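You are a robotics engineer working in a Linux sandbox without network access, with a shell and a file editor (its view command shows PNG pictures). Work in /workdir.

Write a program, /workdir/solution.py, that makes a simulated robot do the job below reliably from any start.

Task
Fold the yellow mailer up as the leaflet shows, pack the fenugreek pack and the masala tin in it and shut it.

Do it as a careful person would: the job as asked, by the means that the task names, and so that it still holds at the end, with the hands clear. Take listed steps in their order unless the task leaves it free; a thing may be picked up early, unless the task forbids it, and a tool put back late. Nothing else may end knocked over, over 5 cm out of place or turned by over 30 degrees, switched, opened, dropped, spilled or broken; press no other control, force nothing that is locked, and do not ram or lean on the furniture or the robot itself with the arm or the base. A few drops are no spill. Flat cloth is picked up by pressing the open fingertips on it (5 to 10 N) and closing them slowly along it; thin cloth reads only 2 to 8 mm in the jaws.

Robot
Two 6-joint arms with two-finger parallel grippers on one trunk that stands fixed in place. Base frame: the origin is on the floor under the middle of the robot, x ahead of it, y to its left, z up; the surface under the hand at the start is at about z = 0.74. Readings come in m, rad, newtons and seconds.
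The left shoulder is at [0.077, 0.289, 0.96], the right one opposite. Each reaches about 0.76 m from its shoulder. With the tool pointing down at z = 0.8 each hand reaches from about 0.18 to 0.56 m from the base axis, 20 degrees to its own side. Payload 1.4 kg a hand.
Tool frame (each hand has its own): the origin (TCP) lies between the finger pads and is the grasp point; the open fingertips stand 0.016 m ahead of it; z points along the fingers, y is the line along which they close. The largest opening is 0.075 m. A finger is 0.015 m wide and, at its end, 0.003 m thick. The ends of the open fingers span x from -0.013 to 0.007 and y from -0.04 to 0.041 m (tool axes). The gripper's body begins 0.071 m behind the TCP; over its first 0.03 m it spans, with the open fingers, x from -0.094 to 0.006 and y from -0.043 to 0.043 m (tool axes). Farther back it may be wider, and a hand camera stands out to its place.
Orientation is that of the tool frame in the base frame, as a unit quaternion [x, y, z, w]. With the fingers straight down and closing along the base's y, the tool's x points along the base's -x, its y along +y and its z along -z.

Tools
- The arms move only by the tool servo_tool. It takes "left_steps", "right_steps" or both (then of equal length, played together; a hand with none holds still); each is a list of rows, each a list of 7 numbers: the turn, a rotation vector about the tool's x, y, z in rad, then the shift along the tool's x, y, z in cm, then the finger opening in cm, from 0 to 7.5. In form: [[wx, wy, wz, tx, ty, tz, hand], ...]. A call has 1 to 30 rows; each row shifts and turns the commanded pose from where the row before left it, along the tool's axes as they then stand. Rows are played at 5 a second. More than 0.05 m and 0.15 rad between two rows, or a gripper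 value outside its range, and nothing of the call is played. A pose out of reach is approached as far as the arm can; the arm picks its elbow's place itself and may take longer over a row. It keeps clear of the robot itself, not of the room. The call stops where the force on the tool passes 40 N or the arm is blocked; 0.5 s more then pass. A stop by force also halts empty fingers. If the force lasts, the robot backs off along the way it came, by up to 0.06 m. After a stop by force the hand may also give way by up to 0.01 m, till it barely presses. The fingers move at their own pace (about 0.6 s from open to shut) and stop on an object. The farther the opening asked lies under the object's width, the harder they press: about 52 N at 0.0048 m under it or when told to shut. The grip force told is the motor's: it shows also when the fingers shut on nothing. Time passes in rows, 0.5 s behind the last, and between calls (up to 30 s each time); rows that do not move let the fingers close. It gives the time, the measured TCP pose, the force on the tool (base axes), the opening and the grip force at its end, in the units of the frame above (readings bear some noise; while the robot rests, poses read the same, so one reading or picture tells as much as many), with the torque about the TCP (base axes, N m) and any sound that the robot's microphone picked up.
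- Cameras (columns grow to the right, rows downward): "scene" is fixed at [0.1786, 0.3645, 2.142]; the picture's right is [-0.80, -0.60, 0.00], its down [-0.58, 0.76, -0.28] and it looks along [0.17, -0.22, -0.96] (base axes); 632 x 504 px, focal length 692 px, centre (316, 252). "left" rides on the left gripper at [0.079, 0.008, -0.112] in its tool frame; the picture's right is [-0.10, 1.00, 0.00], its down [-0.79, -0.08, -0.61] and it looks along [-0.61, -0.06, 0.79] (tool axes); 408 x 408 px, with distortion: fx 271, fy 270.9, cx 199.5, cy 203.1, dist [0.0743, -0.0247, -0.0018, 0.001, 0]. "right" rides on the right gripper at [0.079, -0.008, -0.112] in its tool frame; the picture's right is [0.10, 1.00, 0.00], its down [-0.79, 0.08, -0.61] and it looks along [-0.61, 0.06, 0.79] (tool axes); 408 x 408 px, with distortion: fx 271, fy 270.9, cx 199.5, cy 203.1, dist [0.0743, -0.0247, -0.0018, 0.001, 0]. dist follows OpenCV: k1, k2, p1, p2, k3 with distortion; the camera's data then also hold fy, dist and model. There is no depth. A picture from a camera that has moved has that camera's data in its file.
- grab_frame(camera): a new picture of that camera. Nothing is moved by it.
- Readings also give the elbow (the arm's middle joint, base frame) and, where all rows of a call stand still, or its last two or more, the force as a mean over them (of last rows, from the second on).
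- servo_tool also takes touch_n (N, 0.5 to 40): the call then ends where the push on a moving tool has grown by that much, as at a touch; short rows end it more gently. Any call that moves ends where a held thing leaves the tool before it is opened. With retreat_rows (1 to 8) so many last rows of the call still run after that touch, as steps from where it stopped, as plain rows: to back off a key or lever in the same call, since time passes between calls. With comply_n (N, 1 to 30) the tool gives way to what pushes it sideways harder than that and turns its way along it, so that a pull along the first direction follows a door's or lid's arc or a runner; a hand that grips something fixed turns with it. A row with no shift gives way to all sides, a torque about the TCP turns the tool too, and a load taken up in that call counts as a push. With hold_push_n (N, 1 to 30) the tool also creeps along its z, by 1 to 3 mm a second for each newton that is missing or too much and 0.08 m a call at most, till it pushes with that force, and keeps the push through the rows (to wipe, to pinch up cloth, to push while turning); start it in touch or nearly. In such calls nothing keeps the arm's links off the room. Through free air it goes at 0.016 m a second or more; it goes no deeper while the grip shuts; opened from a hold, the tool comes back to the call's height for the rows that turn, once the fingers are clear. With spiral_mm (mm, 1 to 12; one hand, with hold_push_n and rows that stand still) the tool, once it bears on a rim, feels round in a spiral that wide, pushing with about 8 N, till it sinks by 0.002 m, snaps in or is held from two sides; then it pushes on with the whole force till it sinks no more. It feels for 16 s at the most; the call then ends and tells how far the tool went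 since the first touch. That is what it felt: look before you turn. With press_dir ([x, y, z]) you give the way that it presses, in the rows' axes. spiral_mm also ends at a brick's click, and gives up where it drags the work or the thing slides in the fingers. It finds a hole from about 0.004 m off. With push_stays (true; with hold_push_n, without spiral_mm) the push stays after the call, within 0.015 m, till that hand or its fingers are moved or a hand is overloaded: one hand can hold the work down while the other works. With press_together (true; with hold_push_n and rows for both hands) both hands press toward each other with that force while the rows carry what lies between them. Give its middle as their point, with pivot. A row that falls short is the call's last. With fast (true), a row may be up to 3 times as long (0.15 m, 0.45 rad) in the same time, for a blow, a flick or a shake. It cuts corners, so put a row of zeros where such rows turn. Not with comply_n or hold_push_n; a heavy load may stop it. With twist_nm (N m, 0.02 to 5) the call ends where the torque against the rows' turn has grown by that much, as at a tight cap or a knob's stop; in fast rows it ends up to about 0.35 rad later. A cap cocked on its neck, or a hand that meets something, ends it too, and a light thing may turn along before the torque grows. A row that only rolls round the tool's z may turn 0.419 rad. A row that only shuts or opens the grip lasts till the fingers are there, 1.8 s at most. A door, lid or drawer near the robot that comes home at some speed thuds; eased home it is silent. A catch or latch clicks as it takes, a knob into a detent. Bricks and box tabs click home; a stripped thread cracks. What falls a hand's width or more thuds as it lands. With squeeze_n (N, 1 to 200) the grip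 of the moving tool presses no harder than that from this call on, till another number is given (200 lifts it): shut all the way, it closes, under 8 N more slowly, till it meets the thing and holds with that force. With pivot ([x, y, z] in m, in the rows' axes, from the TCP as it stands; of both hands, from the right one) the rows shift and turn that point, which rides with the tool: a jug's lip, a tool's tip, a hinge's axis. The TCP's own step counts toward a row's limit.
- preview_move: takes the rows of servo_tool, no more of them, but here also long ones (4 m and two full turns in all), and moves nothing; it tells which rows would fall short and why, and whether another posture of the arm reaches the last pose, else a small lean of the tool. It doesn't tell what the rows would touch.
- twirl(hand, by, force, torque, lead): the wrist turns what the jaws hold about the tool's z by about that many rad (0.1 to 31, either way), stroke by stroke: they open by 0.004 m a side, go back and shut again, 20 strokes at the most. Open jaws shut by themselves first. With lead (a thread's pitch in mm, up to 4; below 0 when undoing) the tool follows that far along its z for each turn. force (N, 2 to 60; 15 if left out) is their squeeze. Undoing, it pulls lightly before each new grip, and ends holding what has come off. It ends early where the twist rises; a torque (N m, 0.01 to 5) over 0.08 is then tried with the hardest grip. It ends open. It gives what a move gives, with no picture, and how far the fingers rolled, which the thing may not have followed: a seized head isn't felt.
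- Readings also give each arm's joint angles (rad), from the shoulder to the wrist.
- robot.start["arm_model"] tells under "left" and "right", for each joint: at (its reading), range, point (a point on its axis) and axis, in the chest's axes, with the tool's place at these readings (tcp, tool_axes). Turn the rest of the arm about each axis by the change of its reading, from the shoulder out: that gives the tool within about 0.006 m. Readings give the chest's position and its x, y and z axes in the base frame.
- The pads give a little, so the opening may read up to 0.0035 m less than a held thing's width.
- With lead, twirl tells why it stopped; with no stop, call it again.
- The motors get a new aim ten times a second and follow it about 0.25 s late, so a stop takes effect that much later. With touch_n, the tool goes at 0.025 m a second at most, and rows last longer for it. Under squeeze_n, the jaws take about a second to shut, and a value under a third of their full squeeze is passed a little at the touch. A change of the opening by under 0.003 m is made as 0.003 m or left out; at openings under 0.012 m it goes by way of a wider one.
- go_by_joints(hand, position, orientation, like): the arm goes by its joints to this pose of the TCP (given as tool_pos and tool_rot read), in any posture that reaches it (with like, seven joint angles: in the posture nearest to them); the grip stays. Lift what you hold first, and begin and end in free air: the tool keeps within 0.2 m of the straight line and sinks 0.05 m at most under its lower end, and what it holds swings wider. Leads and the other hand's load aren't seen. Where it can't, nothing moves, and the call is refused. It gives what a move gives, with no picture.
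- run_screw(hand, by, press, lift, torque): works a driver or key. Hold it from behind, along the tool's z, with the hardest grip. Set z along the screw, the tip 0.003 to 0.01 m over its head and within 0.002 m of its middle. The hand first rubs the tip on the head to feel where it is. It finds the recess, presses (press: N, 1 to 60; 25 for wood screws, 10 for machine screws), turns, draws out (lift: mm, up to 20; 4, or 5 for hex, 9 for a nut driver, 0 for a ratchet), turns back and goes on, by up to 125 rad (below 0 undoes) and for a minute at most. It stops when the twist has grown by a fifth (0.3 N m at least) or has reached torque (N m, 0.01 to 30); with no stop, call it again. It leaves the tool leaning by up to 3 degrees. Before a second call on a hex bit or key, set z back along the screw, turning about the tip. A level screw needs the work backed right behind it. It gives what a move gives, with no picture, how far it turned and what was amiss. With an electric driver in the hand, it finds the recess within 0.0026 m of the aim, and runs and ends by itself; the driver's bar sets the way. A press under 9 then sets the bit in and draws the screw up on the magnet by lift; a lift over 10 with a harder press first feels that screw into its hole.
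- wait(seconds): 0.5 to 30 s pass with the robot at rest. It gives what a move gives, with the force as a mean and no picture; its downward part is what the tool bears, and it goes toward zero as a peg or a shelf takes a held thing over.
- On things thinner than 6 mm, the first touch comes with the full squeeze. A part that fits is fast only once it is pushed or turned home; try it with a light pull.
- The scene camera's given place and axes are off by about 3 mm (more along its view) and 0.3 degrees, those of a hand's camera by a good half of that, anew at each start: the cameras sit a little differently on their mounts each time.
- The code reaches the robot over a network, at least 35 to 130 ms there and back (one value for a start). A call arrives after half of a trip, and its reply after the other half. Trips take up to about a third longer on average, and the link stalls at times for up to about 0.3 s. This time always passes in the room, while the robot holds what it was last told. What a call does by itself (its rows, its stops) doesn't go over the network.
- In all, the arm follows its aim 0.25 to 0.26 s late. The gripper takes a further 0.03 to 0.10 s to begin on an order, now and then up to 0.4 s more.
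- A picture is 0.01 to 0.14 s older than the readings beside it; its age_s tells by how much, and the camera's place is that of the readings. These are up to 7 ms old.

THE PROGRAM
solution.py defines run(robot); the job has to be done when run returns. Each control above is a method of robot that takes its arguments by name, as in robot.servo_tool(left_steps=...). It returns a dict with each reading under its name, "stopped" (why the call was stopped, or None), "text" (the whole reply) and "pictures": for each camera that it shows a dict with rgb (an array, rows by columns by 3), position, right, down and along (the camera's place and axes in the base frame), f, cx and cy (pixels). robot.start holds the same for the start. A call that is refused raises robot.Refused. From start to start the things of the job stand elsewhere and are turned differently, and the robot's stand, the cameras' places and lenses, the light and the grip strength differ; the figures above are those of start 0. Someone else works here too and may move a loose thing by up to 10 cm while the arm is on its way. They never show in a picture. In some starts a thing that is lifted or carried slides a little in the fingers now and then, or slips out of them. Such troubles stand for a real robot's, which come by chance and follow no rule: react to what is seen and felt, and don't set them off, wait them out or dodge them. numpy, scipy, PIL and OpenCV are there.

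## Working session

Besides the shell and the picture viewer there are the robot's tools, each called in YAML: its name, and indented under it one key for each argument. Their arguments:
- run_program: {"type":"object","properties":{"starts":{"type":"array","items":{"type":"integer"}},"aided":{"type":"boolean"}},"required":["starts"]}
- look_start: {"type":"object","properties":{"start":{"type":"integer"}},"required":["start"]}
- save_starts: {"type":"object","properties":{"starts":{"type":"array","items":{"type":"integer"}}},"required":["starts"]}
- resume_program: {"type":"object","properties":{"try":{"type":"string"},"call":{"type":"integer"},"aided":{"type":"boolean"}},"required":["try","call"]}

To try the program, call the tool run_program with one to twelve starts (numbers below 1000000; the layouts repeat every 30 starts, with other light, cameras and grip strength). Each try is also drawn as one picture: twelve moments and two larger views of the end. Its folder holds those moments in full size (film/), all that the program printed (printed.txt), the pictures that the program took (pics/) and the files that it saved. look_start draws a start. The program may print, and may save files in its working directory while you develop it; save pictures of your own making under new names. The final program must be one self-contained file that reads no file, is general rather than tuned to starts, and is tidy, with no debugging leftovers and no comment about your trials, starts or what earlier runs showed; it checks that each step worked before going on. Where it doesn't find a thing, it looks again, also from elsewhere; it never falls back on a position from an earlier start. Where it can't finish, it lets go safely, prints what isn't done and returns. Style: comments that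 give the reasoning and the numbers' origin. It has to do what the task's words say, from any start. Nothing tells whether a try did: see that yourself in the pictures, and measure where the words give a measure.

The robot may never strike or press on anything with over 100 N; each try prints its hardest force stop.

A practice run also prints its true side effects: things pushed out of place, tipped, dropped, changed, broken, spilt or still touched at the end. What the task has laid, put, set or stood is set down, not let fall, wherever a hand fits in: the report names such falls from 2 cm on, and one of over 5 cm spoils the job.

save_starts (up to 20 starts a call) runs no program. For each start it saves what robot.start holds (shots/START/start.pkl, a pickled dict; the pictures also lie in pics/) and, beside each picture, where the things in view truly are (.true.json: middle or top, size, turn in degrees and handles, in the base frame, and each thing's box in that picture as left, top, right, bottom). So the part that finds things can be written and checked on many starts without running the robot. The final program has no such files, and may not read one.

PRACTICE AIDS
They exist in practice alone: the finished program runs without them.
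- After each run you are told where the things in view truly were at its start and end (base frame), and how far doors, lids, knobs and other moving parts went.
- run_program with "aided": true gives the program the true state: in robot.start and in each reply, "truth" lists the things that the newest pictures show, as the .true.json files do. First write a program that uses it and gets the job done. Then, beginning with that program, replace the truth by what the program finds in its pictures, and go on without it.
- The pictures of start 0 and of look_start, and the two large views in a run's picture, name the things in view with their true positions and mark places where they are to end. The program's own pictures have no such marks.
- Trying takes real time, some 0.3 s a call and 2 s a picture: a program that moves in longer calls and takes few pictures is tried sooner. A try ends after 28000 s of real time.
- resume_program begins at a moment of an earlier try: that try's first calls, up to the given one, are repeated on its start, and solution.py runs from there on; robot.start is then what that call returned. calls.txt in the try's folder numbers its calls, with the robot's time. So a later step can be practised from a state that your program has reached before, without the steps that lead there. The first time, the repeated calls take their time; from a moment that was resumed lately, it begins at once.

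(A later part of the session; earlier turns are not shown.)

```bash
cd /workdir; cat src/a_geometry.py src/c_motion.py
```

```text
from contextlib import suppress

import cv2
import numpy as np
from scipy.linalg import block_diag
from scipy.optimize import least_squares
from scipy.sparse.csgraph import dijkstra
from scipy.spatial import cKDTree
from scipy.spatial.transform import Rotation

LEFT, RIGHT = 'left', 'right'
SIDES = (LEFT, RIGHT)
SIGN = {LEFT: -1, RIGHT: 1}
X, Y, Z = np.eye(3)
TABLE = 740.0
HALF = 1.5


# ---------------------------------------------------------------- frames
def unit(v):
    v = np.asarray(v, float)
    return v / np.maximum(np.linalg.norm(v, axis=-1, keepdims=True), 1e-12)


def cos(degrees):
    return np.cos(np.radians(degrees))


def sin(degrees):
    return np.sin(np.radians(degrees))


def frame(axes=np.eye(3), origin=(0, 0, 0)):
    axes, origin = np.asarray(axes, float), np.asarray(origin, float)
    pose = np.zeros(np.broadcast_shapes(axes.shape[:-2], origin.shape[:-1]) + (4, 4))
    pose[..., :3, :3], pose[..., :3, 3], pose[..., 3, 3] = axes, origin, 1
    return pose


def shift(by):
    return frame(origin=by)


def spin(axis, radians):
    """Rotation matrices about one unit axis."""
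    k = np.cross(np.eye(3), axis)
    a = np.asarray(radians, float)[..., None, None]
    return np.eye(3) + np.sin(a) * k + (1 - np.cos(a)) * (k @ k)


def turn(axis, degrees, about=(0, 0, 0)):
    return shift(about) @ frame(spin(axis, np.radians(degrees))) @ shift(-np.asarray(about, float))


def from_rotvec(v):
    return spin(unit(v), np.linalg.norm(v))


def to_rotvec(axes):
    return Rotation.from_matrix(axes).as_rotvec()


def moved(pose, points):
    points = np.asarray(points, float)
    if points.ndim == 1:
        return pose[..., :3, :3] @ points + pose[..., :3, 3]
    return points @ np.swapaxes(pose[..., :3, :3], -1, -2) + pose[..., None, :3, 3]


def inverse(pose):
    back = np.swapaxes(pose[..., :3, :3], -1, -2)
    return frame(back, -(back @ pose[..., :3, 3:])[..., 0])


def lying(x, y, yaw):
    """Frame of something that lies on the table, at the middle of the card's thickness."""
    x, y, yaw = np.broadcast_arrays(x, y, yaw)
    return frame(spin(Z, np.radians(yaw)), np.stack([x, y, np.full(x.shape, TABLE + HALF)], -1))


def place_of(pose):
    return np.array([pose[0, 3], pose[1, 3], np.degrees(np.arctan2(pose[1, 0], pose[0, 0]))])


# ---------------------------------------------------------------- the arms
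ROOT = {LEFT: np.array([60., 300, 960]), RIGHT: np.array([60., -300, 960])}
LINKS = np.array([(20, 0, 0), (0, 0, 264), (-60, 0, 245), (0, 0, 74.)])
WRIST = np.array([-44, 0, -166.3])
MOTOR = np.array([-66., 0, 0])
LOW = np.array([-2.58, -1.536, 0.35, -1.536, -1.536, -2.06])
HIGH = np.array([2.58, 2.06, 3.054, 1.536, 1.536, 2.06])
STIFFNESS = np.array([80, 80, 80, 10, 10, 10.])


def joints_of(side, reading):
    q, sign = reading[side + '_joint angles'], 1 if side == RIGHT else -1
    return np.array([sign * q[0], q[1], q[3], q[4], sign * (q[5] - np.pi / 2), sign * q[6]])


def forward(side, q):
    """Tool pose and the five points shoulder, elbow, forearm's end, wrist, wrist motor."""
    heading = spin(Z, q[..., 0])
    points = [ROOT[side] + heading @ LINKS[0]]
    for i in (1, 2, 3):
        axes = heading @ spin(Y, q[..., 1:i + 1].sum(-1))
        points.append(points[-1] + axes @ LINKS[i])
    points.append(points[-1] + axes @ MOTOR)
    axes = axes @ spin(X, q[..., 4]) @ spin(Z, q[..., 5])
    return frame(axes, points[3] - axes @ WRIST), np.stack(points, -2)


def backward(side, pose):
    """Joint angles for tool poses, and how far (rad) they stay inside the joints' ranges."""
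    x, y, z = np.moveaxis(moved(pose, WRIST) - ROOT[side], -1, 0)
    heading = np.arctan2(y, x)
    m = spin(Z, -heading) @ pose[..., :3, :3]
    dip = np.arctan2(m[..., 0, 2], m[..., 2, 2]) % (2 * np.pi)
    out, up = np.hypot(x, y) - LINKS[0, 0] - LINKS[3, 2] * np.sin(dip), z - LINKS[3, 2] * np.cos(dip)
    upper, fore = np.linalg.norm(LINKS[1:3], axis=1)
    bend = np.arccos(np.clip((out ** 2 + up ** 2 - upper ** 2 - fore ** 2) / (2 * upper * fore), -1, 1))
    shoulder = np.arctan2(out, up) - np.arctan2(fore * np.sin(bend), upper + fore * np.cos(bend))
    elbow = bend - np.arctan2(LINKS[2, 0], LINKS[2, 2])
    q = np.stack([heading, shoulder, elbow, dip - shoulder - elbow, -np.arcsin(np.clip(m[..., 1, 2], -1, 1)),
                  np.arctan2(m[..., 1, 0], m[..., 1, 1])], -1)
    return q, np.minimum(q - LOW, HIGH - q).min(-1)


def hinges(side, q):
    """The joints' axes and a point on each."""
    pose, at = forward(side, q)
    heading = spin(Z, q[..., 0])
    bend, swing = heading[..., 1], (heading @ spin(Y, q[..., 1:4].sum(-1)))[..., 0]
    return (np.stack([heading[..., 2], bend, bend, bend, swing, pose[..., :3, 2]], -2),
            np.concatenate([0 * at[..., :1, :] + ROOT[side], at[..., (0, 1, 2, 3, 3), :]], -2))


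def levers(side, q, point):
    """Motion (m per rad) of a point of the tool for each joint."""
    axes, anchors = hinges(side, q)
    return np.cross(axes, moved(forward(side, q)[0], point)[..., None, :] - anchors) / 1000


def softness(side, q):
    """How far (degrees per N) the hand tips over when its fingertips press down."""
    pose, at = forward(side, q)
    arms = (moved(pose, TIP)[..., None, :] - at) @ spin(Z, q[..., 0])
    ahead = (arms[..., :3, 0] / STIFFNESS[1:4]).sum(-1)
    aside = arms[..., 3, 1] * np.cos(q[..., 1:4].sum(-1)) / STIFFNESS[4]
    return np.degrees(np.hypot(ahead, aside) / 1000)


# ---------------------------------------------------------------- the hand's shape
TIP = np.array([2., 0, 16])
FINGER = np.array([(-60, -80, 24), (-43, -46, 17), (-19, -30, 7.5), (4, -13, 3.5), (16, -2, 3.)])
FINGER_BACK = 7.0
LINK = 42
BLOCKS = np.array([[(-94, -45, -101), (8, 45, -60)], [(68, -24, -136), (100, 24, -104)],
                   [(-14, -8, -130), (70, 8, -115)], [(-76, -32, -198), (-12, 32, -100)]], float)
BONES = np.array([np.interp(np.r_[0:1:6j, 1.2:2:6j, 2.33:4:6j], range(5), one) for one in np.eye(5)]).T


def lattice(low, high, step):
    axes = [np.linspace(a, b, int(np.ceil((b - a) / step)) + 1) for a, b in zip(low, high)]
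    return np.stack(np.meshgrid(*axes), -1).reshape(-1, len(axes))


CORNERS = np.vstack([lattice(a, b, 999) for a, b in BLOCKS])
BULK = np.vstack([lattice(a, b, 34) for a, b in BLOCKS])


def finger_points(opening):
    return np.array([(x, s * (opening / 2 + y), z) for s in (1, -1) for z, edge, thick in FINGER
                     for x in (edge, FINGER_BACK) for y in (0, thick)])


HULL = np.vstack([CORNERS, finger_points(50)[1::2]])


def finger_gap(points, opening):
    """Distance of points (tool axes) from the fingers, never overrated."""
    x, y, z = np.moveaxis(points, -1, 0)
    out = abs(y) - opening / 2
    edge, thick = np.interp(z, FINGER[:, 0], FINGER[:, 1]), np.interp(z, FINGER[:, 0], FINGER[:, 2])
    return np.maximum.reduce([z - FINGER[-1, 0], FINGER[0, 0] - z, x - FINGER_BACK, 0.75 * (edge - x),
                              -out, out - thick])


def body_gap(points):
    x, y, z = np.moveaxis(points, -1, 0)
    return np.minimum.reduce([np.maximum(np.maximum(abs(x - c[0]) - h[0], abs(y - c[1]) - h[1]), abs(z - c[2]) - h[2])
                              for c, h in zip(BLOCKS.mean(1), (BLOCKS[:, 1] - BLOCKS[:, 0]) / 2)])


def bones(points):
    """Points along upper arm (6), forearm (6), wrist (3) and wrist motor (3)."""
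    return BONES @ points


GUARDED = np.vstack([CORNERS, finger_points(75).reshape(2, len(FINGER), 4, 3)[:, (0, -1), 1::2].reshape(-1, 3)])


def trunk_gap(pose):
    """Room between the hand and where it may not go: the robot's stand and the arms' feet, which the robot refuses
    to come within 22 mm of, and the room's side walls."""
    x, y, z = np.moveaxis(moved(pose, GUARDED), -1, 0)
    stand = np.linalg.norm(np.maximum([x - 146, abs(y) - 426, z - 851], 0), axis=0)
    foot = np.linalg.norm([x - 60, abs(y) - 300, np.maximum(z - 980, 0)], axis=0) - 51
    return np.minimum.reduce([stand - 22, foot - 22, x - 40, y + 570, 720 - y]).min(-1)


# ---------------------------------------------------------------- the blank
def mirrored(half):
    return half + [(-u, v) for u, v in half[::-1]]


def blank():
    """name: (parent, point on the crease, direction away from the crease, outline)."""
    panels = {'floor': (None, None, None, mirrored([(103.2, -61.5), (103.2, 61.5)])),
              'front wall': ('floor', (0, -61.5), (0, -1), mirrored([(100, -61.5), (100, -124.5)])),
              'back wall': ('floor', (0, 61.5), (0, 1), mirrored([(100, 61.5), (100, 125)])),
              'lid': ('back wall', (0, 125), (0, 1), mirrored([(92, 125), (92, 243)])),
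              'flap': ('lid', (0, 243), (0, 1), mirrored([(87, 243), (87, 280), (81, 294), (67, 300)]))}
    ear = [(100, 66), (153, 66), (157, 70), (157, 106), (133, 119), (100, 122)]
    for side, s in ((LEFT, -1), (RIGHT, 1)):
        for name, parent, outline in (
                ('front ear', 'front wall', [(u, -v) for u, v in ear]),
                ('back ear', 'back wall', ear),
                ('outer wall', 'floor', [(103.2, -61.5), (166.3, -61.5), (166.3, 61.5), (103.2, 61.5)]),
                ('wall top', side + ' outer wall', [(166.3, -58.5), (173, -58.5), (173, 58.5), (166.3, 58.5)]),
                ('inner wall', side + ' wall top', [(173, -58.5), (235, -56), (235, 56), (173, 58.5)]),
                ('wing', 'lid', [(92, 125), (110, 135), (130, 156), (146, 180), (146, 217), (92, 236)])):
            panels[side + ' ' + name] = (parent, (s * outline[0][0], 0), (s, 0), [(s * u, v) for u, v in outline])
    return panels


def anticlockwise(outline):
    p = np.array(outline, float)
    q = np.roll(p, -1, 0)
    return p if (p[:, 0] * q[:, 1] - p[:, 1] * q[:, 0]).sum() > 0 else p[::-1]


PANELS = blank()
NAMES = list(PANELS)
INDEX = {name: i for i, name in enumerate(NAMES)}
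OUTLINE = {name: anticlockwise(panel[3]) for name, panel in PANELS.items()}
OUTWARD = {name: unit(np.roll(p, -1, 0) - p)[:, ::-1] * (1, -1) for name, p in OUTLINE.items()}


def flat(p):
    p = np.asarray(p, float)
    return np.concatenate([p, np.zeros(p.shape[:-1] + (1,))], -1)


def crease(name):
    """A point on a panel's crease, the direction away from it and the axis it folds up about."""
    point, out = flat(PANELS[name][1]), flat(PANELS[name][2])
    return point, out, np.cross(out, Z)


def outside(name, p):
    """How far points of the flat blank lie outside a panel (below 0: inside)."""
    return (p[..., :2] @ OUTWARD[name].T - (OUTWARD[name] * OUTLINE[name]).sum(1)).max(-1)


def folded(angles):
    """Every panel's frame in the floor's."""
    poses = [np.eye(4)]
    for name in NAMES[1:]:
        point, _, axis = crease(name)
        poses.append(poses[INDEX[PANELS[name][0]]] @ turn(axis, angles.get(name, 0), point))
    return np.array(poses)


def rim(outline, step):
    """Points along an outline and its outward normals there."""
    points, normals = [], []
    for a, b in zip(outline, np.roll(outline, -1, 0)):
        count = int(np.ceil(np.linalg.norm(b - a) / step))
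        points += [a + (b - a) * (i + 0.5) / count for i in range(count)]
        normals += [unit(b - a)[::-1] * (1, -1)] * count
    return flat(points), flat(normals)


def dots(name):
    inner = lattice(OUTLINE[name].min(0), OUTLINE[name].max(0), 15)
    return np.vstack([flat(OUTLINE[name]), rim(OUTLINE[name], 8)[0], flat(inner[outside(name, inner) < -5])])


DOTS = np.vstack([dots(name) for name in NAMES])
DOT_PANEL = np.concatenate([np.full(len(dots(name)), i) for i, name in enumerate(NAMES)])


def carried(poses, panels, points):
    return (poses[panels, :3, :3] @ points[..., None])[..., 0] + poses[panels, :3, 3]


def cloud(angles):
    return carried(folded(angles), DOT_PANEL, DOTS)


# ---------------------------------------------------------------- moving the arms
FRICTION = np.array([7, 21, 16, 12, 15, 14]) / 1000
SWEEP = np.array([350, 350, 300, 200, 170, 90])
NO_FORCE = np.zeros(3)


def joint_distance(a, b):
    return np.linalg.norm((a - b) * SWEEP, axis=-1)


class Hand:
    """One arm.  goal: the joint angles it should rest at; aim: those it is told, which lie beyond the goal by the
    joints' friction and by the give that makes the wanted force."""

    def __init__(self, side, reading):
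        self.side, self.opening = side, reading[side + '_gripper_width'] * 1000
        self.fault, self.doubt = np.zeros(9), np.diag(np.square([1.2, 1.2, 1.2, 2.5, 2.5, 2.5, 6, 6, 1.5]))
        self.twist, self.offset = np.eye(3), np.zeros(3)
        self.seat, self.seats, self.load = np.zeros(3), [], np.zeros((0, 3))
        self.read(reading)
        self.restart()

    def read(self, reading):
        self.q = joints_of(self.side, reading)
        self.width = reading[self.side + '_gripper_width'] * 1000
        self.force = np.array(reading[self.side + '_ft_force'])
        self.read_pose = frame(Rotation.from_quat(reading[self.side + '_tool_rot']).as_matrix(),
                               np.array(reading[self.side + '_tool_pos']) * 1000)

    def restart(self):
        self.aim, self.goal, self.give = self.q, self.q, np.zeros(6)

    def placed(self, q):
        """Where the tool and the links truly are at these readings."""
        pose, points = forward(self.side, q + np.radians(self.fault[:6]))
        return frame(self.twist @ pose[..., :3, :3], pose[..., :3, 3] + self.fault[6:] + self.offset), points + self.fault[6:]

    def pose(self):
        return self.placed(self.q)[0]

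    def roughly(self, pose):
        q = backward(self.side, shift(-self.fault[6:]) @ pose)[0] - np.radians(self.fault[:6])
        return q, np.minimum(q - LOW, HIGH - q).min(-1)

    def joints_for(self, pose):
        return self.roughly(frame(self.twist.T @ pose[:3, :3], pose[:3, 3] - self.offset))

    def effects(self):
        """How the tool turns (degrees) and shifts (mm) with each fault."""
        axes, anchors = hinges(self.side, self.q)
        return np.block([[axes.T, np.zeros((3, 3))], [np.radians(np.cross(axes, self.pose()[:3, 3] - anchors)).T, np.eye(3)]])

    def spread(self):
        return self.effects() @ self.doubt @ self.effects().T + np.diag(np.square([0.5] * 3 + [2] * 3))

    def learn(self, error, left):
        """A picture has shown the tool off by this error, but for the covariance left.  What the faults can explain
        of it holds everywhere; the rest holds around here."""
        pose, spread = self.pose(), self.spread()
        gain = self.doubt @ self.effects().T @ np.linalg.inv(spread)
        self.fault = self.fault + gain @ error
        self.doubt = self.doubt - gain @ (spread - left) @ gain.T + np.diag(np.square([0.04] * 6 + [0.2] * 3))
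        now = self.pose()
        self.twist = from_rotvec(np.radians(error[:3])) @ pose[:3, :3] @ now[:3, :3].T @ self.twist
        self.offset = self.offset + pose[:3, 3] + error[3:] - now[:3, 3]

    def track(self, stops, point, step, swing):
        """(joints, opening, give) row by row; the tool's point goes straight from stop to stop."""
        pose, opening, give, out = self.placed(self.goal)[0], self.opening, self.give, []
        for target, wanted, force in stops:
            wanted = opening if wanted is None else wanted
            a, b = moved(pose, point), moved(target, point)
            rotvec = to_rotvec(pose[:3, :3].T @ target[:3, :3])
            low = moved(target, finger_points(wanted))[:, 2].min() < TABLE + 15
            count = int(np.ceil(max(np.linalg.norm(b - a) / step, np.linalg.norm(rotvec) / swing,
                                    low * (a - b)[2] / 8, 1)))
            for part in np.arange(1, count + 1) / count:
                q, margin = self.joints_for(frame(pose[:3, :3] @ from_rotvec(rotvec * part), a + (b - a) * part)
                                            @ shift(-np.asarray(point)))
                if margin < -0.02:
                    raise Trouble(f'the {self.side} arm does not reach there')
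                share = min(1, 14 / (softness(self.side, q) * np.linalg.norm(force) + 1e-6))
                out.append((q, opening + (wanted - opening) * part,
                            give * (1 - part) + levers(self.side, q, point) @ force * share / STIFFNESS * part))
            pose, opening, give = target, wanted, out[-1][2]
        return out

    def rows(self, track):
        """A joint that moves is led by its friction; the lead builds up within the first few mrad."""
        rows = []
        for q, opening, give in track:
            lead = self.aim - self.goal - self.give
            lead = np.clip(lead + 8 * (q + give - self.goal - self.give),
                           np.minimum(lead, -FRICTION), np.maximum(lead, FRICTION))
            self.goal, self.give, self.opening = q, give, opening
            rows += self.rows_to(q + give + lead)
        return rows

    def rows_to(self, aim):
        aim = np.clip(aim, LOW + 0.004, HIGH - 0.004)
        start, end = forward(self.side, self.aim)[0], forward(self.side, aim)[0]
        rotvec, way = to_rotvec(start[:3, :3].T @ end[:3, :3]), end[:3, 3] - start[:3, 3]
        count = int(np.ceil(max(np.linalg.norm(way) / 49, np.linalg.norm(rotvec) / 0.148, 1)))
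        self.aim = aim
        return [[*map(float, rotvec / count), *map(float, way @ start[:3, :3] @ from_rotvec(rotvec * i / count) / count / 10),
                 float(np.clip(self.opening / 10, 0, 7.5))] for i in range(count)]


class Rig:
    """Both arms, and what is known of the things around them."""

    def __init__(self, robot):
        self.robot = robot
        self.hands = {side: Hand(side, robot.start) for side in SIDES}
        self.box, self.angles = np.eye(4), {}
        self.ground, self.eye, self.holds = None, None, {}
        self.random = np.random.default_rng(0)

    def heard(self, reply):
        for hand in self.hands.values():
            hand.read(reply)

    def play(self, hand, rows, hold=2, **options):
        rows = rows + [[0.] * 6 + [float(np.clip(hand.opening / 10, 0, 7.5))]] * hold
        for i in range(0, len(rows), 30):
            reply = self.robot.servo_tool(**{hand.side + '_steps': rows[i:i + 30]}, **options)
            self.heard(reply)
            if reply['stopped'] or 'out of reach' in reply['text']:
                if not reply['stopped']:
                    self.start_afresh(hand)
                hand.restart()
                why = reply['stopped'] or 'out of reach'
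                raise (Slip if 'left the tool' in why else Trouble)(f'the {hand.side} arm was stopped: {why}')

    def start_afresh(self, hand):
        """After a row has fallen short, only a move to a given pose tells where the arm is being sent."""
        try:
            self.heard(self.robot.go_by_joints(
                hand=hand.side, position=list(hand.read_pose[:3, 3] / 1000 + 0.004 * Z),
                orientation=list(Rotation.from_matrix(hand.read_pose[:3, :3]).as_quat())))
        except self.robot.Refused:
            pass

    def move(self, hand, stops, point=TIP, step=30, swing=0.09, hold=2, **options):
        """stops: poses in the floor's frame, or (pose, opening), or (pose, opening, force in the floor's axes)."""
        stops = [(*stop, NO_FORCE)[:3] if isinstance(stop, tuple) else (stop, None, NO_FORCE) for stop in stops]
        stops = [(self.box @ pose, opening, self.box[:3, :3] @ force) for pose, opening, force in stops]
        self.play(hand, hand.rows(hand.track(stops, point, step, swing)), hold, **options)

    def wait(self, seconds):
        for part in np.diff(np.linspace(0, seconds, int(np.ceil(seconds / 30)) + 1)):
            self.heard(self.robot.wait(seconds=float(part)))

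    def at(self, hand):
        return inverse(self.box) @ hand.pose()

    def settle(self, hand, within=1.5, point=TIP):
        """Take up what the joints lack of their goal; one that has to turn back first crosses its friction."""
        way = np.sign(hand.aim - hand.goal - hand.give)
        for _ in range(4):
            lack = hand.goal - hand.q
            if np.linalg.norm(lack @ levers(hand.side, hand.q, point)) * 1000 < within:
                return
            lack *= abs(lack) > 0.0012
            back = (lack != 0) & (np.sign(lack) != way)
            way = np.where(lack != 0, np.sign(lack), way)
            self.play(hand, hand.rows_to(hand.aim + lack + back * way * FRICTION * 1.1), 1)

    def room(self, hand, q, things, opening):
        """Clearance (mm) of an arm in these postures from things, table, trunk and the other arm."""
        pose, points = hand.placed(q)
        local = moved(inverse(pose), things).astype(np.float32)
        hull = moved(pose, np.vstack([CORNERS, finger_points(opening), hand.load]))
        lowest = np.minimum(hull[..., 2] - TABLE, self.ground.above(hull)).min(-1)
        tree = cKDTree(things)
        links, load = tree.query(bones(points)[..., 6:, :])[0].min(-1), tree.query(moved(pose, hand.load))[0].min(-1, initial=99)
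        return np.minimum.reduce([np.minimum(body_gap(local), finger_gap(local, opening)).min(-1), lowest, load - 5,
                                  links - LINK, trunk_gap(pose) + 5, np.minimum(q - LOW, HIGH - q).min(-1) * 300,
                                  arms_gap(hand.side, q, self.hands[other(hand.side)].q)])

    def route(self, hand, end, opening):
        """Straight legs in joint space to a posture.  They may lead through postures that back off from either end
        and through others drawn at random.  The room asked for grows from what there is at the ends to 20 mm."""
        things = moved(self.box, cloud(self.angles))
        things = np.vstack([things[things[:, 2] > TABLE + 4], (0, 0, 0)])
        ends = np.array([hand.goal, end])
        least = np.array([self.room(hand, ends[i], things, w) for i, w in enumerate((hand.opening, opening))])

        def roomy(q, wanted):
            far = joint_distance(q[:, None], ends)
            asked = np.minimum(wanted, (np.minimum(least * wanted / 28, least - 2) + wanted / 200 * far).min(-1))
            widths = np.interp(far[:, 0] / (far.sum(1) + 1e-6), (0.3, 0.7), (hand.opening, opening))
            return np.array([self.room(hand, one, things, w) for one, w in zip(q, widths)]) >= asked

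        def free(a, b, wanted):
            q = np.linspace(a, b, int(joint_distance(a, b) / 20) + 3)[1:-1]
            return all(roomy(q[i::4], wanted).all() for i in (2, 0, 1, 3) if len(q) > i)

        poses, nodes, known = forward(hand.side, ends)[0], ends, {}
        vias = backward(hand.side, np.concatenate([backed for far in (40, 80, 130) for backed in
                                                   (shift(far * Z) @ poses, poses @ shift(-far * Z))]))[0]
        for spread, wanted in ((50, 20), (90, 20), (50, 20), (130, 12), (90, 12), (90, 7), (90, 7)):
            nodes = np.vstack([nodes, vias[roomy(vias, wanted)]])
            known = {leg: good for leg, good in known.items() if good}
            cost = joint_distance(nodes[:, None], nodes) + 60
            for _ in range(200):
                for (i, j), good in known.items():
                    cost[i, j] = cost[j, i] = cost[i, j] * good
                before = dijkstra(cost, indices=1, return_predecessors=True)[1]
                if before[0] < 0:
                    break
                way = [0]
                while way[-1] != 1:
                    way.append(before[way[-1]])
                for leg in zip(way, way[1:]):
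                    if leg not in known:
                        known[leg] = free(*nodes[list(leg)], wanted)
                    if not known[leg]:
                        break
                else:
                    return nodes[way[1:]]
            a, b = nodes[self.random.integers(len(nodes), size=(2, 30))]
            vias = a + (b - a) * self.random.random((30, 1)) + self.random.normal(0, spread, (30, 6)) / SWEEP
        raise Trouble(f'no free way for the {hand.side} arm')

    def travel(self, hand, pose, opening, pace=1.0, squeeze=200, tries=2):
        """Through free air to a pose in the base frame; the jaws change midway."""
        hand.twist, hand.offset = np.eye(3), np.zeros(3)
        end, margin = hand.joints_for(pose)
        if margin < 0:
            raise Trouble(f'the {hand.side} arm does not reach there')
        track, start = [], hand.goal
        for via in self.route(hand, end, opening):
            poses = forward(hand.side, np.linspace(start, via, 9))[0]
            count = max(np.linalg.norm(np.diff(poses[:, :3, 3], axis=0), axis=1).sum() / 42,
                        np.linalg.norm(np.diff(poses[:, :3, :3], axis=0), axis=(1, 2)).sum() / 0.18) / pace
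            track += [*np.linspace(start, via, int(count) + 2)[1:], via]
            start = via
        widths = np.interp(np.linspace(0, 1, len(track)), (0.3, 0.7), (hand.opening, opening))
        try:
            self.play(hand, hand.rows([(q, w, np.zeros(6)) for q, w in zip(track, widths)]), 1, squeeze_n=squeeze)
        except Trouble as trouble:
            if not tries or 'out of reach' not in str(trouble):
                raise
            self.travel(hand, pose, opening, pace / 2, squeeze, tries - 1)
```

```bash
cd /workdir; cat src/b_ways.py; cat dev/d_aid.py dev/z_run.py dev/x.py mk.sh dd.sh o.sh
```

```text
# ---------------------------------------------------------------- ways of using a hand on the box
class Trouble(Exception):
    """A step went wrong in a way that looking again and retrying may mend."""


class Slip(Trouble):
    """The robot has felt something leave the jaws."""


class Ways:
    """Alternatives for one hand.  Each is a few key poses in the floor's frame, one for each stage; a stage is
    (angles of the creases, jaw opening, panels that the fingers may touch)."""

    def __init__(self, options, stages, press=0):
        self.stages, self.press, self.barred = stages, press, {}
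        poses = np.array([o[0] for o in options]).reshape(max(len(options), 1), -1, 4, 4)
        room = np.min(moved(poses, CORNERS)[..., 2], axis=(1, 2), initial=99) - 6
        clouds = [cloud(stage[0]) for stage in stages]
        for i, (points, (_, opening, touching)) in enumerate(zip(clouds, stages) if options else ()):
            live = np.flatnonzero(room > 1)
            raised = points[:, 2] > 2
            free = ~np.isin(DOT_PANEL[raised], [INDEX[name] for name in touching])
            for part in np.array_split(live, len(live) // 100 + 1):
                local = moved(inverse(poses[part, i % poses.shape[1]]), points[raised]).astype(np.float32)
                gap = np.minimum(body_gap(local).min(-1, initial=99) - 3,
                                 finger_gap(local[:, free], opening).min(-1, initial=99))
                room[part] = np.minimum(room[part], gap - HALF)
        keep = np.flatnonzero(room[:len(options)] > 1)
        if not len(keep):
            raise Trouble('the card leaves no room for the hand')
        self.poses, self.room = poses[keep], room[keep]
        self.merit = np.minimum(self.room, 12) / 12 - np.array([options[i][1] for i in keep])
        self.details = [options[i][2] for i in keep]
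        self.trees = [cKDTree(points) for points in (clouds if poses.shape[1] > 1 else [np.vstack(clouds)])]

    def reach(self, hand, box, spare, some=slice(None)):
        """Scores and joint angles of the ways with the box there, and which of them this arm can follow."""
        poses = box @ self.poses[some]
        q, margin = hand.roughly(poses)
        margin = np.minimum(margin, 0.08 + (trunk_gap(poses) - 5 - self.press * 0.7) / 120).min(-1, initial=9)
        score = self.merit[some] + np.minimum(margin, 0.35) / 0.35
        if self.press:
            score -= np.maximum(softness(hand.side, q[:, 0]) * 16 - 8, 0) / 10
        if self.barred:
            margin = margin - 9 * self.barred[hand.side][some]
        return score, q, np.flatnonzero((margin > spare) & (abs(np.diff(q, axis=1)).max((1, 2), initial=0) < 1.7))

    def unhindered(self, box, ground, some):
        return ground.above(moved(box @ self.poses[some], HULL)).min((1, 2), initial=99) > 3

    def hope(self, hand, box, ground):
        """A quick guess at the best score, from a sample of the ways."""
        some = np.argsort(-self.merit)[::len(self.merit) // 100 + 1]
        score, _, good = self.reach(hand, box, 0.13, some)
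        return score[good[self.unhindered(box, ground, some[good])]].max(initial=-9)

    def ranked(self, hand, box, ground, spare, most=100):
        """(score, index, joints) of the ways that this arm can follow with its links clear of the card, best first."""
        side = hand.side
        score, q, good = self.reach(hand, box, spare)
        if self.press:
            tips = moved(box @ self.poses[good, 0], TIP + np.outer((-1, 1), Y) * self.stages[0][1] / 2)
            good = good[tips[..., 0].min(-1) > ground.edge + 12]
        good = good[np.argsort(-score[good])[:most]]
        aimed = forward(side, q[good] - levers(side, q[good], TIP)[..., 2] * self.press / STIFFNESS)[0]
        good = good[self.unhindered(box, ground, good) & (trunk_gap(aimed).min(-1) > 12)]
        links = moved(inverse(box), bones(forward(side, q[good])[1])[..., 8:, :])
        gap = np.min([tree.query(links[:, i], distance_upper_bound=LINK + 20)[0].min(-1)
                      for i, tree in enumerate(self.trees)], 0) - LINK
        score[good] -= np.maximum(20 - gap, 0) / 40
        return [(score[i], i, q[i]) for i in sorted(good[gap > 0], key=lambda i: -score[i])]


def pointing(along, across, tip):
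    """Tool pose with the fingers along one direction, closing along another, the fingertip at a point."""
    return frame(np.array([np.cross(across, along), across, along]).T, tip) @ shift(-TIP)


def upright(heading, aside, ahead, tip=(0, 0, 0)):
    """Fingers down with the camera toward heading, then the wrist leaned toward +v (ahead) and +u (aside)."""
    lean = spin(Y, np.radians(aside)) @ spin(X, np.radians(-ahead))
    return pointing(lean @ -Z, lean @ (sin(heading), -cos(heading), 0), tip)


LEANS = [(a, b) for a in (-45, -30, -15, 0, 15, 30, 45) for b in (-40, -25, -10, 5, 20) if np.hypot(a, b) < 53]


def blend(a, b, part):
    return {name: a.get(name, 0) * (1 - part) + b.get(name, 0) * part for name in {*a, *b}}


def between(path, part):
    """The creases' angles some part of the way along a list of states."""
    i = min(int(part * (len(path) - 1)), len(path) - 2)
    return blend(path[i], path[i + 1], part * (len(path) - 1) - i)


class Bite:
    """Open jaws across a crease that lies flat or nearly: the inner fingertip pins the card behind the crease, the
    outer one bears on a free edge, and tilting the hand about the inner one levers the panel up."""

    def __init__(self, name, along, camera, lean, width, risen):
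        point, self.out, axis = crease(name)
        self.point, self.camera, self.lean = point + abs(axis) * along, axis * camera, lean
        # The outer finger comes down 4.5 mm beyond the edge: on the table, or well under an edge that has risen.
        self.inset = np.clip(70.5 - width * cos(risen), 7, 12)
        run, rise = self.inset + width * cos(risen), width * sin(risen)
        self.first = np.clip(np.degrees(np.arctan2(rise - 7, run)), -2.3, 6)
        self.span = run * cos(self.first) + rise * sin(self.first)
        self.opening = 75
        self.inward = -np.sign(self.pose(0, 0)[:3, 1] @ self.out)

    def pose(self, tilt, height, opening=None):
        up = Z * cos(tilt) - self.out * sin(tilt)
        along = -up * cos(self.lean) - self.camera * sin(self.lean)
        across = np.cross(along, self.camera * cos(self.lean) - up * sin(self.lean))
        inner = self.point - self.out * self.inset + Z * height
        return pointing(along, across, inner + across * np.sign(across @ self.out) * (opening or self.opening) / 2)


def bite_ways(name, angles, places, width, touching, tilt):
    risen, options = angles.get(name, 0), []
    for along in places:
        for camera in (1, -1):
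            for lean in (-22, -11, 0, 12, 24, 34):
                bite = Bite(name, along, camera, lean, width, risen)
                poses = [bite.pose(bite.first, 1), bite.pose((bite.first + tilt) / 2, 2, bite.span), bite.pose(tilt, 2, bite.span)]
                options.append((poses, abs(lean - 12) / 60, bite))
    return Ways(options, [(angles, bite.opening, touching)] + [({**angles, name: angle + 8}, bite.span, touching)
                                                               for angle in ((risen + tilt) / 2, tilt)], 24)


def grasps(name, depth):
    """Tool poses on the flat blank that pinch a panel about depth deep, across any stretch of its free edge."""
    for angle in range(0, 360, 15):
        along = np.array([cos(angle), sin(angle), 0])
        for point, normal in zip(*rim(OUTLINE[name], 16)):
            tip = point + along * depth
            before = point - np.outer((3, 12, 25), along)
            if normal @ along < -0.7 and outside(name, tip) < -12 and \
                    all((outside(other, before) > 1).all() for other in NAMES):
                for across in (Z, -Z):
                    yield pointing(along, across, tip), 0.5 * (1 + normal @ along)


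def pinch_ways(name, path, entry=None, also=(), holds=None, depth=22):
    """Pinch a panel and carry it through a list of states.  With entry, the open jaws come in as they would for that
    state, and shutting them bends the panel there from the first state."""
    i = INDEX[name]
    start = entry or path[0]
    parts = np.linspace(0, 1, 5)
    states = [between([start] + path[1:], part) for part in parts]
    frames = np.array([folded(state)[i] for state in states])
    first = folded(path[0])[i]
    options = []
    for grasp, cost in holds or grasps(name, depth):
        near = frames[0] @ grasp
        near[:3, 3] += moved(first @ grasp, TIP - 10 * Z) - moved(near, TIP - 10 * Z)
        poses = [near @ shift(-(depth + 18) * Z), near, *(frames @ grasp)]
        options.append((poses, cost, grasp))
    return Ways(options, [(path[0], 44, also)] * 2 + [(state, 3, (name, *also)) for state in states])


def pins(spots):
    return lambda path: hold_ways(path, spots)


def hold_ways(path, spots):
    """One shut hand presses the blank on the table, at one of these (u, v, cost)."""
    poses = [(upright(heading, *lean), np.hypot(*lean) / 150) for heading in range(0, 360, 30) for lean in LEANS]
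    options = [([shift((u, v, HALF)) @ pose], cost + more, None)
               for u, v, cost in spots for pose, more in poses]
    return Ways(options, [(between(path, part), 0, ()) for part in np.linspace(1, 0, 11)], 16)


def grip_ways(path):
    """One hand holds the box by its front wall, which it keeps upright."""
    first, *rest = [{**state, 'front wall': 87} for state in path]
    return pinch_ways('front wall', [path[0], *rest], first)


FINGER_EDGES = np.array([(x, y, z) for z in np.arange(16, -40, -2.)
                         for x in (np.interp(z, FINGER[:, 0], FINGER[:, 1]), FINGER_BACK)
                         for y in (0, np.interp(z, FINGER[:, 0], FINGER[:, 2]))])
SHUT_EDGES = np.vstack([FINGER_EDGES, FINGER_EDGES * (1, -1, 1)])


def behind(name, panel, spot, hand, edges=SHUT_EDGES):
    """The hand, turned as given, with its fingertip at a spot of a panel and then drawn back till it only just
    touches the panel's underside."""
    pose = shift(moved(panel, flat(spot))) @ hand
    local = moved(inverse(panel) @ pose, edges)
    depth = np.where(outside(name, local) < 0, local[..., 2], 0).max(-1) + HALF
    return shift(-depth[..., None] * panel[:3, 2]) @ pose


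def pushing(path, spot, hand, sway, part):
    """Pose some part of the way through a push; the hand sways by (aside, ahead) degrees over the whole of it."""
    name, first, later = spot[0], np.array(spot[1]), np.array(spot[-1])
    hand = turn(Y, sway[0] * part) @ turn(X, -sway[1] * part) @ hand
    return behind(name, folded(between(path, part))[INDEX[name]], first + (later - first) * min(4 * part, 1), hand)


def push_ways(path, spots, touching=(), sways=((0, 0),), leans=LEANS):
    """Shut fingers push the card through a list of states.  spots: a panel and the (u, v) where they bear at first,
    and later."""
    parts = np.linspace(0, 1, 7)
    states = [between(path, part) for part in parts]
    hands = np.array([upright(heading, *lean) for heading in range(0, 360, 30) for lean in leans])
    options = []
    for spot in spots:
        panels = np.array([folded(state)[INDEX[spot[0]]] for state in states])
        for sway in sways:
            poses = np.stack([pushing(path, spot, hands, sway, part) for part in parts], 1)
            # Fingers that have to move along their own length towards the wrist would only slide off the edge.
            slip = -(poses[..., :3, 2] * panels[:, :3, 2]).sum(-1).min(1)
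            # Where the shaft bears on the panel's edge instead of the tip on its face, the push has other levers.
            aloof = -moved(inverse(panels) @ poses, TIP)[:, :3, 2].min(1)
            cost = (1 + poses[..., 2, 2].mean(1)) / 2 + np.maximum(slip - 0.3, 0) + np.maximum(aloof - 8, 0) / 12
            clear = shift(-10 * panels[0, :3, 2]) @ poses[:, :1]
            poses = np.concatenate([clear @ shift(-45 * Z), clear, poses], 1)
            good = (slip < 0.9) & (moved(poses, TIP)[..., 2].min(1) > 2)
            options += [(poses[i], cost[i] + np.hypot(*sway) / 300, (spot, hands[i], sway)) for i in np.flatnonzero(good)]
    names = {spot[0] for spot in spots}
    return Ways(options, [(path[0], 0, ()), (path[0], 0, names)] + [(state, 0, (*names, *touching)) for state in states])


class Roll:
    """The inner fingertip takes a side wall from the table up, over the top and down inside the box.  Pushed at its
    far end, the card gives at one crease after the other, from the floor outward, each time where the lever is
    longest.  On the way the jaws open, so that the outer finger backs the wall, and at the end they squeeze it."""
    # Outer wall, wall top and inner wall (degrees); the fingertip's distance from the inner wall's crease; the hand's
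    # lean; the outer finger's distance from the upright wall.
    KEYS = np.array([(8, 0, 0, 52, 48, 0), (35, 3, 3, 48, 48, 0), (65, 3, 3, 47, 48, 0), (92, 5, 5, 46, 42, 0),
                     (91, 45, 10, 45, 34, 8), (90, 90, 10, 45, 18, 9), (90, 104, 35, 47, 4, 4), (90, 100, 64, 50, 2, 1),
                     (90, 90, 90, 53, 0, 0)], float)

    def __init__(self, side, angles, along, heading, ahead):
        self.side, self.angles, self.heading, self.ahead = side, angles, heading, ahead
        self.names = [side + part for part in (' outer wall', ' wall top', ' inner wall')]
        now = [angles.get(name, 0) for name in self.names]
        self.flat = now[0] < 12
        self.keys = np.c_[self.KEYS, [-28] + [along] * (len(self.KEYS) - 1)]
        if not self.flat:
            # Creases that were bent before keep what they have, and the fingertip starts a little behind the card.
            self.keys[:, :3] = np.maximum(self.keys[:, :3], np.minimum(now, 90))
            self.keys[0, 0], self.keys[0, 3], self.keys[0, 6] = now[0] - 5, 48, along

    def at(self, step):
        """Pose, opening and state at a key, or between two."""
        *angles, reach, lean, spare, along = (np.interp(step, range(len(self.keys)), column) for column in self.keys.T)
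        state, name, sign = {**self.angles, **dict(zip(self.names, angles))}, self.names[2], SIGN[self.side]
        panel, spot = folded(state)[INDEX[name]], (sign * (173 + reach), along)
        hand = upright(self.heading, sign * lean, self.ahead)
        opening = np.clip((104.7 + spare - sign * moved(panel, (*spot, -HALF))[0]) / cos(lean), 0, 72)
        inner = np.array([1, -np.sign(hand[0, 1] * sign), 1])
        gap = Y * inner * opening / 2
        edges = FINGER_EDGES * inner + gap if opening else SHUT_EDGES
        return behind(name, panel, spot, hand @ shift(-gap), edges), opening, state


def roll_ways(side, angles, count):
    options, touching = [], [side + part for part in (' inner wall', ' wall top', ' outer wall', ' front ear', ' back ear')]
    for along in (-24, -12, 0, 12, 24):
        for heading in (90, -90) if count > 4 else range(0, 360, 30):
            for ahead in (-35, -25, -15, -5, 5):
                roll = Roll(side, angles, along, heading, ahead)
                keys = [roll.at(i) for i in range(count)]
                outset = shift((22 * SIGN[side], 0, 0) * np.array(roll.flat)) @ keys[0][0] @ shift(-35 * Z)
                options.append(([outset] + [key[0] for key in keys], abs(along) / 60 + abs(ahead) / 100, roll))
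    return Ways(options, [(angles, keys[0][1], touching)] + [(state, opening, touching) for _, opening, state in keys])


def side_grip(size, lean, roll, flip):
    """Tool pose in an item's frame, whose origin is the middle of its underside: jaws across its width, with the
    lower fingertip 3 mm above the underside."""
    return upright(180 * flip, lean, roll, (0, 0, 3 + abs(sin(roll)) * size[1] / 2))


GRIPS = [(lean, flip) for lean in (-36, -24, -12, 0, 12, 24, 36) for flip in (0, 1)]


def place_ways(angles, size, rest):
    """Lower an item into the box on to this height, its length along the box's."""
    options = []
    for lean, flip in GRIPS:
        for v in (-8, 0):
            for yaw in (-8, 0, 8, 172, 180, 188):
                pose = shift((0, v, rest)) @ turn(Z, yaw) @ side_grip(size, lean, 0, flip)
                poses = [shift((82 - rest) * part * Z) @ pose for part in (1, 0.5, 0)]
                options.append((poses, abs(lean) / 90 + abs(sin(yaw)), GRIPS.index((lean, flip))))
    return Ways(options, [(angles, size[1] + 8, ())] * 3)


CORE = np.array([(-44, 0, -130), (-44, 0, -80), (-22, 0, -30), (0, 0, 0), (30, 0, -120), (85, 0, -120.)])
GIRTH = np.r_[[52] * 15, [41] * 3, 48, 57, 47, 22, 22, 22]
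APART = GIRTH[:, None] + GIRTH
APART[-len(CORE):, -len(CORE):] = -99
SKIN = np.vstack([BULK, finger_points(0), finger_points(60)])


def arms_gap(side, q, other_q):
    """Room between two arms, for all their postures.  The girths include the margin that the robot keeps."""
    pose, points = forward(side, q)
    other_pose, other_points = forward(other(side), other_q)
    mine = np.concatenate([bones(points), moved(pose, CORE)], -2)
    links = np.linalg.norm(mine[..., None, :] - np.vstack([bones(other_points), moved(other_pose, CORE)]), axis=-1) - APART
    local = moved(inverse(pose), moved(other_pose, SKIN))
    return np.minimum(links.min((-1, -2)), np.minimum(body_gap(local), finger_gap(local, 0)).min(-1) - 10)


def other(side):
    return LEFT if side == RIGHT else RIGHT


def choose(hands, box, ground, work, hold=None, spare=0.08):
    """Best (score, side, way of working, way of holding) with the box there, or None."""
    best = None
    for side in SIDES:
        workers = work.ranked(hands[side], box, ground, spare)
        holders = hold.ranked(hands[other(side)], box, ground, spare) if hold and workers else []
        for score, i, q in workers[:8]:
            j = None
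            if hold:
                if not holders:
                    break
                held = np.array([h[2][-1] for h in holders[:100]])
                gaps = np.min([arms_gap(other(side), held, at) for at in q], 0)
                total = np.array([h[0] for h in holders[:100]]) + np.minimum(gaps, 40) / 40 - 99 * (gaps < 13)
                score, j = score + total.max() - 3, holders[total.argmax()][1]
            if score > -50 and (best is None or score > best[0]):
                best = (score, side, i, j)
    return best


# ---- development stand-in for the sight layer: box pose and angles from the truth
import sys,os,glob,pickle; sys.path.insert(0,'/workdir')
sys.path.insert(0,'/workdir/dev')
import card as _card, vis0 as _vis
np.set_printoptions(precision=1,suppress=True,linewidth=170)
_out=open('out.txt','w'); LOG=[]
def note(*a): print(*[x for x in a if x is not None],file=_out,flush=True)
def _short(n): return ''.join(w[0] for w in n.split()).upper()
def _old(n): return {'flap':'TF','floor':'B'}.get(n,_short(n.replace('wing','lid wing')))
class Spy:
    def __init__(s,robot): s.r=robot; s.start=robot.start; s.Refused=robot.Refused; s.n=0; s.ang={}; s.things={}; s.box=None; s.tilt=None; s.take(robot.start); s.last=robot.start
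    def take(s,r):
        for t in r.get('truth',[]):
            k=t['name'].replace('yellow mailer ','').replace('lid wing','wing').replace('tuck ',''); s.things[k]=t
            if 'now' in t: s.ang[k]=t['now']
            if k=='yellow mailer': s.box=lying(t['centre'][0]*1000,t['centre'][1]*1000,t['yaw']); s.tilt=t.get('tilt'); s.z=t['centre'][2]*1000
    def __getattr__(s,k):
        def call(**kw):
            r=getattr(s.r,k)(**kw); s.n+=1; s.take(r)
            if k=='grab_frame': LOG.append((s.n,kw['camera'],{a:b for a,b in s.last.items() if a!='pictures'},r,dict(s.ang),s.box))
            else:
                s.last=r; extra=[l for l in r['text'].split('\n') if not l.startswith(('t:','left_','right_','left joints','right joints','chest','stops so'))]
                if extra or r['stopped']: note(s.n,'!!',extra)
            return r
        return call
def dryview(st):
    pic=dict(st['pictures']['scene']); v=View(pic,[Hand(h,st) for h in SIDES]); box=lying(*find_blank(v)[1])
    m=cv2.dilate((v.seen<.5).astype(np.uint8),disc(6))>0; ring=v.pixels(moved(box,np.array([(-200,180,0),(200,180,0),(-160,290,0),(160,290,0),(-210,110,0),(210,110,0.)])))
    pic['rgb']=pic['rgb'].copy(); pic['rgb'][m&(v.yellow<.4)]=np.median(sample(pic['rgb'],ring[None])[0],0)
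    v=View(pic,[]); v.yellow=View(st['pictures']['scene'],[]).yellow; return v
class Sight(Rig):
    loud=True; said={}
    def keep(s):
        os.makedirs('st',exist_ok=True); d={k:v for k,v in s.__dict__.items() if k not in('robot','hands','ground')}
        if getattr(s,'dry',0): return
        if s.ground is not None and not os.path.exists('ground.pkl'+str(id(s.ground))): open('ground.pkl'+str(id(s.ground)),'w'); pickle.dump(s.ground.__dict__,open('st/ground.pkl','wb'))
        pickle.dump((d,{h:v.__dict__ for h,v in s.hands.items()},(s.robot.ang,s.robot.things)),open('st/%d.pkl'%s.robot.n,'wb'))
    def load(s,run,call,start='*'):
        d,hs,(a,t)=pickle.load(open(glob.glob('/workdir/runs/%03d_start%s'%(run,start))[0]+'/st/%d.pkl'%call,'rb')); s.__dict__.update(d)
        s.ground=Ground.__new__(Ground); s.ground.__dict__.update(pickle.load(open(glob.glob('/workdir/runs/%03d_start%s'%(run,start))[0]+'/st/ground.pkl','rb')))
        for h in hs: s.hands[h].__dict__.update(hs[h])
        s.robot.ang=dict(a); s.robot.things=t; s.robot.n=call; s.robot.box=s.box; s.robot.take(s.robot.start); s.said={}
    def tell(s,P): z=-P[:3,2]; return '[%.0f %.0f %.0f h%.0f l%.0f,%.0f]'%(*moved(P,TIP),np.degrees(np.arctan2(P[1,0],P[0,0])),np.degrees(np.arcsin(z[0])),np.degrees(np.arcsin(z[1])))
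    def news(s):
        r=s.robot; o=[]; d=place_of(inverse(s.box)@r.box)
        if abs(d).max()>1.6: o.append('B(%.0f %.0f %.0f)'%tuple(d))
        if getattr(r,'tilt',None): o.append('tilt%s'%r.tilt)
        ch={k:v for k,v in r.ang.items() if abs(v-s.said.get(k,0))>1.5}; s.said={**s.said,**ch}
        return ' '.join(o+['%s=%.0f'%(_old(k),v) for k,v in ch.items()])
    fine=0; snap=()
    def move(s,hand,stops,*a,**k):
        if s.fine and len(stops)>4 and not getattr(s,'dry',0):
            for i in range(0,len(stops),s.fine):
                s.move(hand,stops[i:i+s.fine],*a,**{**k,'hold':0})
                for c in s.snap: s.robot.grab_frame(camera=hand.side if c=='w' else c)
            return
        try: super().move(hand,stops,*a,**k)
        finally:
            s.keep(); n=s.news()
            if (s.loud and not getattr(s,'dry',0)) or ('=' in n and not getattr(s,'quiet',0)): note(s.robot.n,hand.side[0],'%.0f %.0f %.0f'%tuple(moved(s.at(hand),TIP)),'F %.0f %.0f %.0f'%tuple(hand.force@s.box[:3,:3]),'w%.0f'%hand.width,n)
    def travel(s,hand,*a,**k): n=s.robot.n; super().travel(hand,*a,**k); s.keep()
    def route(s,hand,end,opening):
        try: return super().route(hand,end,opening)
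        except Trouble:
            th=moved(s.box,cloud(s.angles)); th=th[th[:,2]>TABLE+4]
            for q,w in((hand.goal,hand.opening),(end,opening)):
                P,pt=hand.placed(q); loc=moved(inverse(P),th)
                note(' route',s.tell(inverse(s.box)@P),'room %.0f body %.0f finger %.0f links %.0f trunk %.0f joint %.0f arms %.0f'%(s.room(hand,q,th,w),body_gap(loc).min(),finger_gap(loc,w).min(),cKDTree(th).query(bones(pt)[6:])[0].min()-40,trunk_gap(P)+15,np.minimum(q-LOW,HIGH-q).min()*300,arms_gap(hand.side,q,s.hands[other(hand.side)].q)))
            raise
    def wait(s,t):
        super().wait(t); s.keep(); n=s.news()
        if '=' in n: note(s.robot.n,'wait',n)
    def view(s,camera):
        pic=s.robot.grab_frame(camera=camera)['pictures'][camera]
        if pic is None: return dryview(s.robot.start) if camera=='scene' else None
        LOG[-1]+=({h:dict(v.__dict__) for h,v in s.hands.items()},s.box,dict(s.angles))
        return View(pic,s.hands.values(),s.hands.get(camera))
    def survey(s):
        s.view('scene')
        if getattr(s,'dry',0): s.robot.box=s.box; s.robot.ang.update(s.angles)
        n=s.news(); s.box=s.robot.box; s.angles={k:v for k,v in s.robot.ang.items()}
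        for h in s.hands.values(): s.look(h,True)
        s.keep(); note(s.robot.n,'== t=%.0f'%s.robot.last['t'],place_of(s.box),n)
    def truly(s,name):
        t=s.robot.things[name]; return shift(np.array(t['centre'])*1000-9*Z)@turn(Z,t['yaw'])
    def find(s,name,hand=None,near=None):
        v=s.view(hand.side if hand else 'scene'); T=s.truly(name)
        if hand and v is not None:
            sc,p=find_item(v,name); M=shift((p[0],p[1],T[2,3]))@turn(Z,p[2]); d=place_of(inverse(T)@M); note(' item seen %.2f'%sc,d)
            if np.hypot(*d[:2])<30: return M@turn(Z,180*(abs(d[2])>90))
        return T
    def packed(s,name):
        if getattr(s,'dry',0): return name in s.angles
        p=moved(inverse(s.box),s.truly(name)[:3,3]); return abs(p[0])<90 and abs(p[1])<60
    def look(s,hand,far=False):
        v=s.view(hand.side)
        if v is None: return
        s.box=s.robot.box; first=not hand.seats
        if hand.width>60:
            e=seat_of(v)
            if e is not None: hand.seats.append(e); hand.seat=np.median(hand.seats,axis=0); v=View(v.picture,s.hands.values(),hand)
        f=Fit([v],place_of(s.box),s.robot.ang,[.5,.5,.4]+[.5]*len(NAMES))
        try: f.refine((40,30)*first+(24,16,10,6,4,3,2,2))
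        except Trouble: note('look: nothing'); return
        e=f.error(0); C=np.linalg.inv(f.sureness)[e,e]
        if f.met.mean()>.4: hand.learn(f.x[e],C); s.keep()
        if first or f.met.mean()<.5 or abs(f.x[e][3:]).max()>6: note(s.robot.n,'look',hand.side[0],f.x[e],'%.2f of %d'%(f.met.mean(),len(f.met)),hand.seat if first else None)
    def play(s,hand,rows,*a,**k):
        super().play(hand,rows,*a,**k)
        if getattr(s,'hist',None) is not None: s.hist.append(((hand.goal-hand.q)@levers(hand.side,hand.q,TIP)@s.box[:3,:3]*1000).round().astype(int).tolist())
    def settle(s,hand,*a,**k):
        s.hist=[((hand.goal-hand.q)@levers(hand.side,hand.q,TIP)@s.box[:3,:3]*1000).round().astype(int).tolist()]; super().settle(hand,*a,**k)
        if len(s.hist)>2: note(s.robot.n,'settle',str(s.hist).replace(' ',''))
        s.hist=None
def which(g):
    from util import load
    p=[t for t in g.robot.start['truth'] if t['name']=='yellow mailer'][0]['centre'] if g.robot.start['truth'] else None
    return int(sys.argv[1]) if p is None else min(range(30),key=lambda s:min([np.linalg.norm(np.subtract(t['centre'],p)) for t in __import__('json').load(open(glob.glob('/workdir/shots/%d/pics/*scene.true.json'%s)[0]))['things'] if t['name']=='yellow mailer']+[9]))
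def run(robot):
    g=Job(Spy(robot))
    try: main(g)
    except Trouble as e: note('TROUBLE',e); g.keep()
    finally: pickle.dump((robot.start,LOG),open('log.pkl','wb'))
DRY={'back wall not lifted':{BACK:20},'front wall not lifted':{FRONT:42},'front wall not up':{FRONT:84},'lid not lifted':{BACK:46},
 'back wall not up':{BACK:85,'lid':8},'left front ear not in':{'left front ear':78,FRONT:70},'right front ear not in':{'right front ear':78},
 'left back ear not in':{'left back ear':84,BACK:70},'right back ear not in':{'right back ear':84,BACK:65},
 'right wall not lifted':{'right outer wall':50,FRONT:83},'left wall not lifted':{'left outer wall':50},
 'right wall not locked':{'right outer wall':90,'right wall top':90,'right inner wall':90,'right front ear':90,'right back ear':90},
 'left wall not locked':{'left outer wall':90,'left wall top':90,'left inner wall':90,'left front ear':90,'left back ear':90},
 PACK+' not packed':{PACK:1},TIN+' not packed':{TIN:1},'flap not bent':{'flap':53},'left wing not folded':{'left wing':88},'right wing not folded':{'right wing':88},'flap not folded':{'flap':95}}
def attempt(g,what,act,i):
    g.loud='locked' in what and i==0 and 'right' in what
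    act(i)
    if getattr(g,'dry',0): g.angles.update(DRY[what]); g.robot.ang.update(g.angles)
Job.attempt=attempt
def main(g):
    g.loud=False
    g.get_bearings()
    if getattr(g,'dry',0): g.box=lying(*find_blank(View(g.robot.start['pictures']['scene'],[Hand(h,g.robot.start) for h in SIDES]))[1])
    g.raise_walls(); g.fold_ears(); g.lock_sides(); g.fill(); g.fold_flaps(); note('-- shut 0'); g.loud=True; g.shut()
cd /workdir; cat src/a_*.py src/b_*.py src/c_*.py src/d_*.py dev/d_aid.py src/e_*.py dev/z_run.py dev/x.py > solution.py; python3 dev/dry.py "$@" 2>&1 | grep -v '^ *[~^]' | tail -n ${N:-14}
cd /workdir; cat src/a_*.py src/b_*.py src/c_*.py src/d_*.py dev/d_aid.py src/e_*.py dev/z_run.py dev/x.py > solution.py
export OMP_NUM_THREADS=1 OPENBLAS_NUM_THREADS=1
echo "$@" | tr ' ' '\n' | xargs -P2 -I{} sh -c 'python3 dev/dry.py {} > /tmp/dry_{}.txt 2>&1'
for s in "$@"; do echo "#$s $(python3 dev/brief.py /tmp/dry_$s.txt)"; done
cat $(ls -d /workdir/runs/*|tail -1)/out.txt
```

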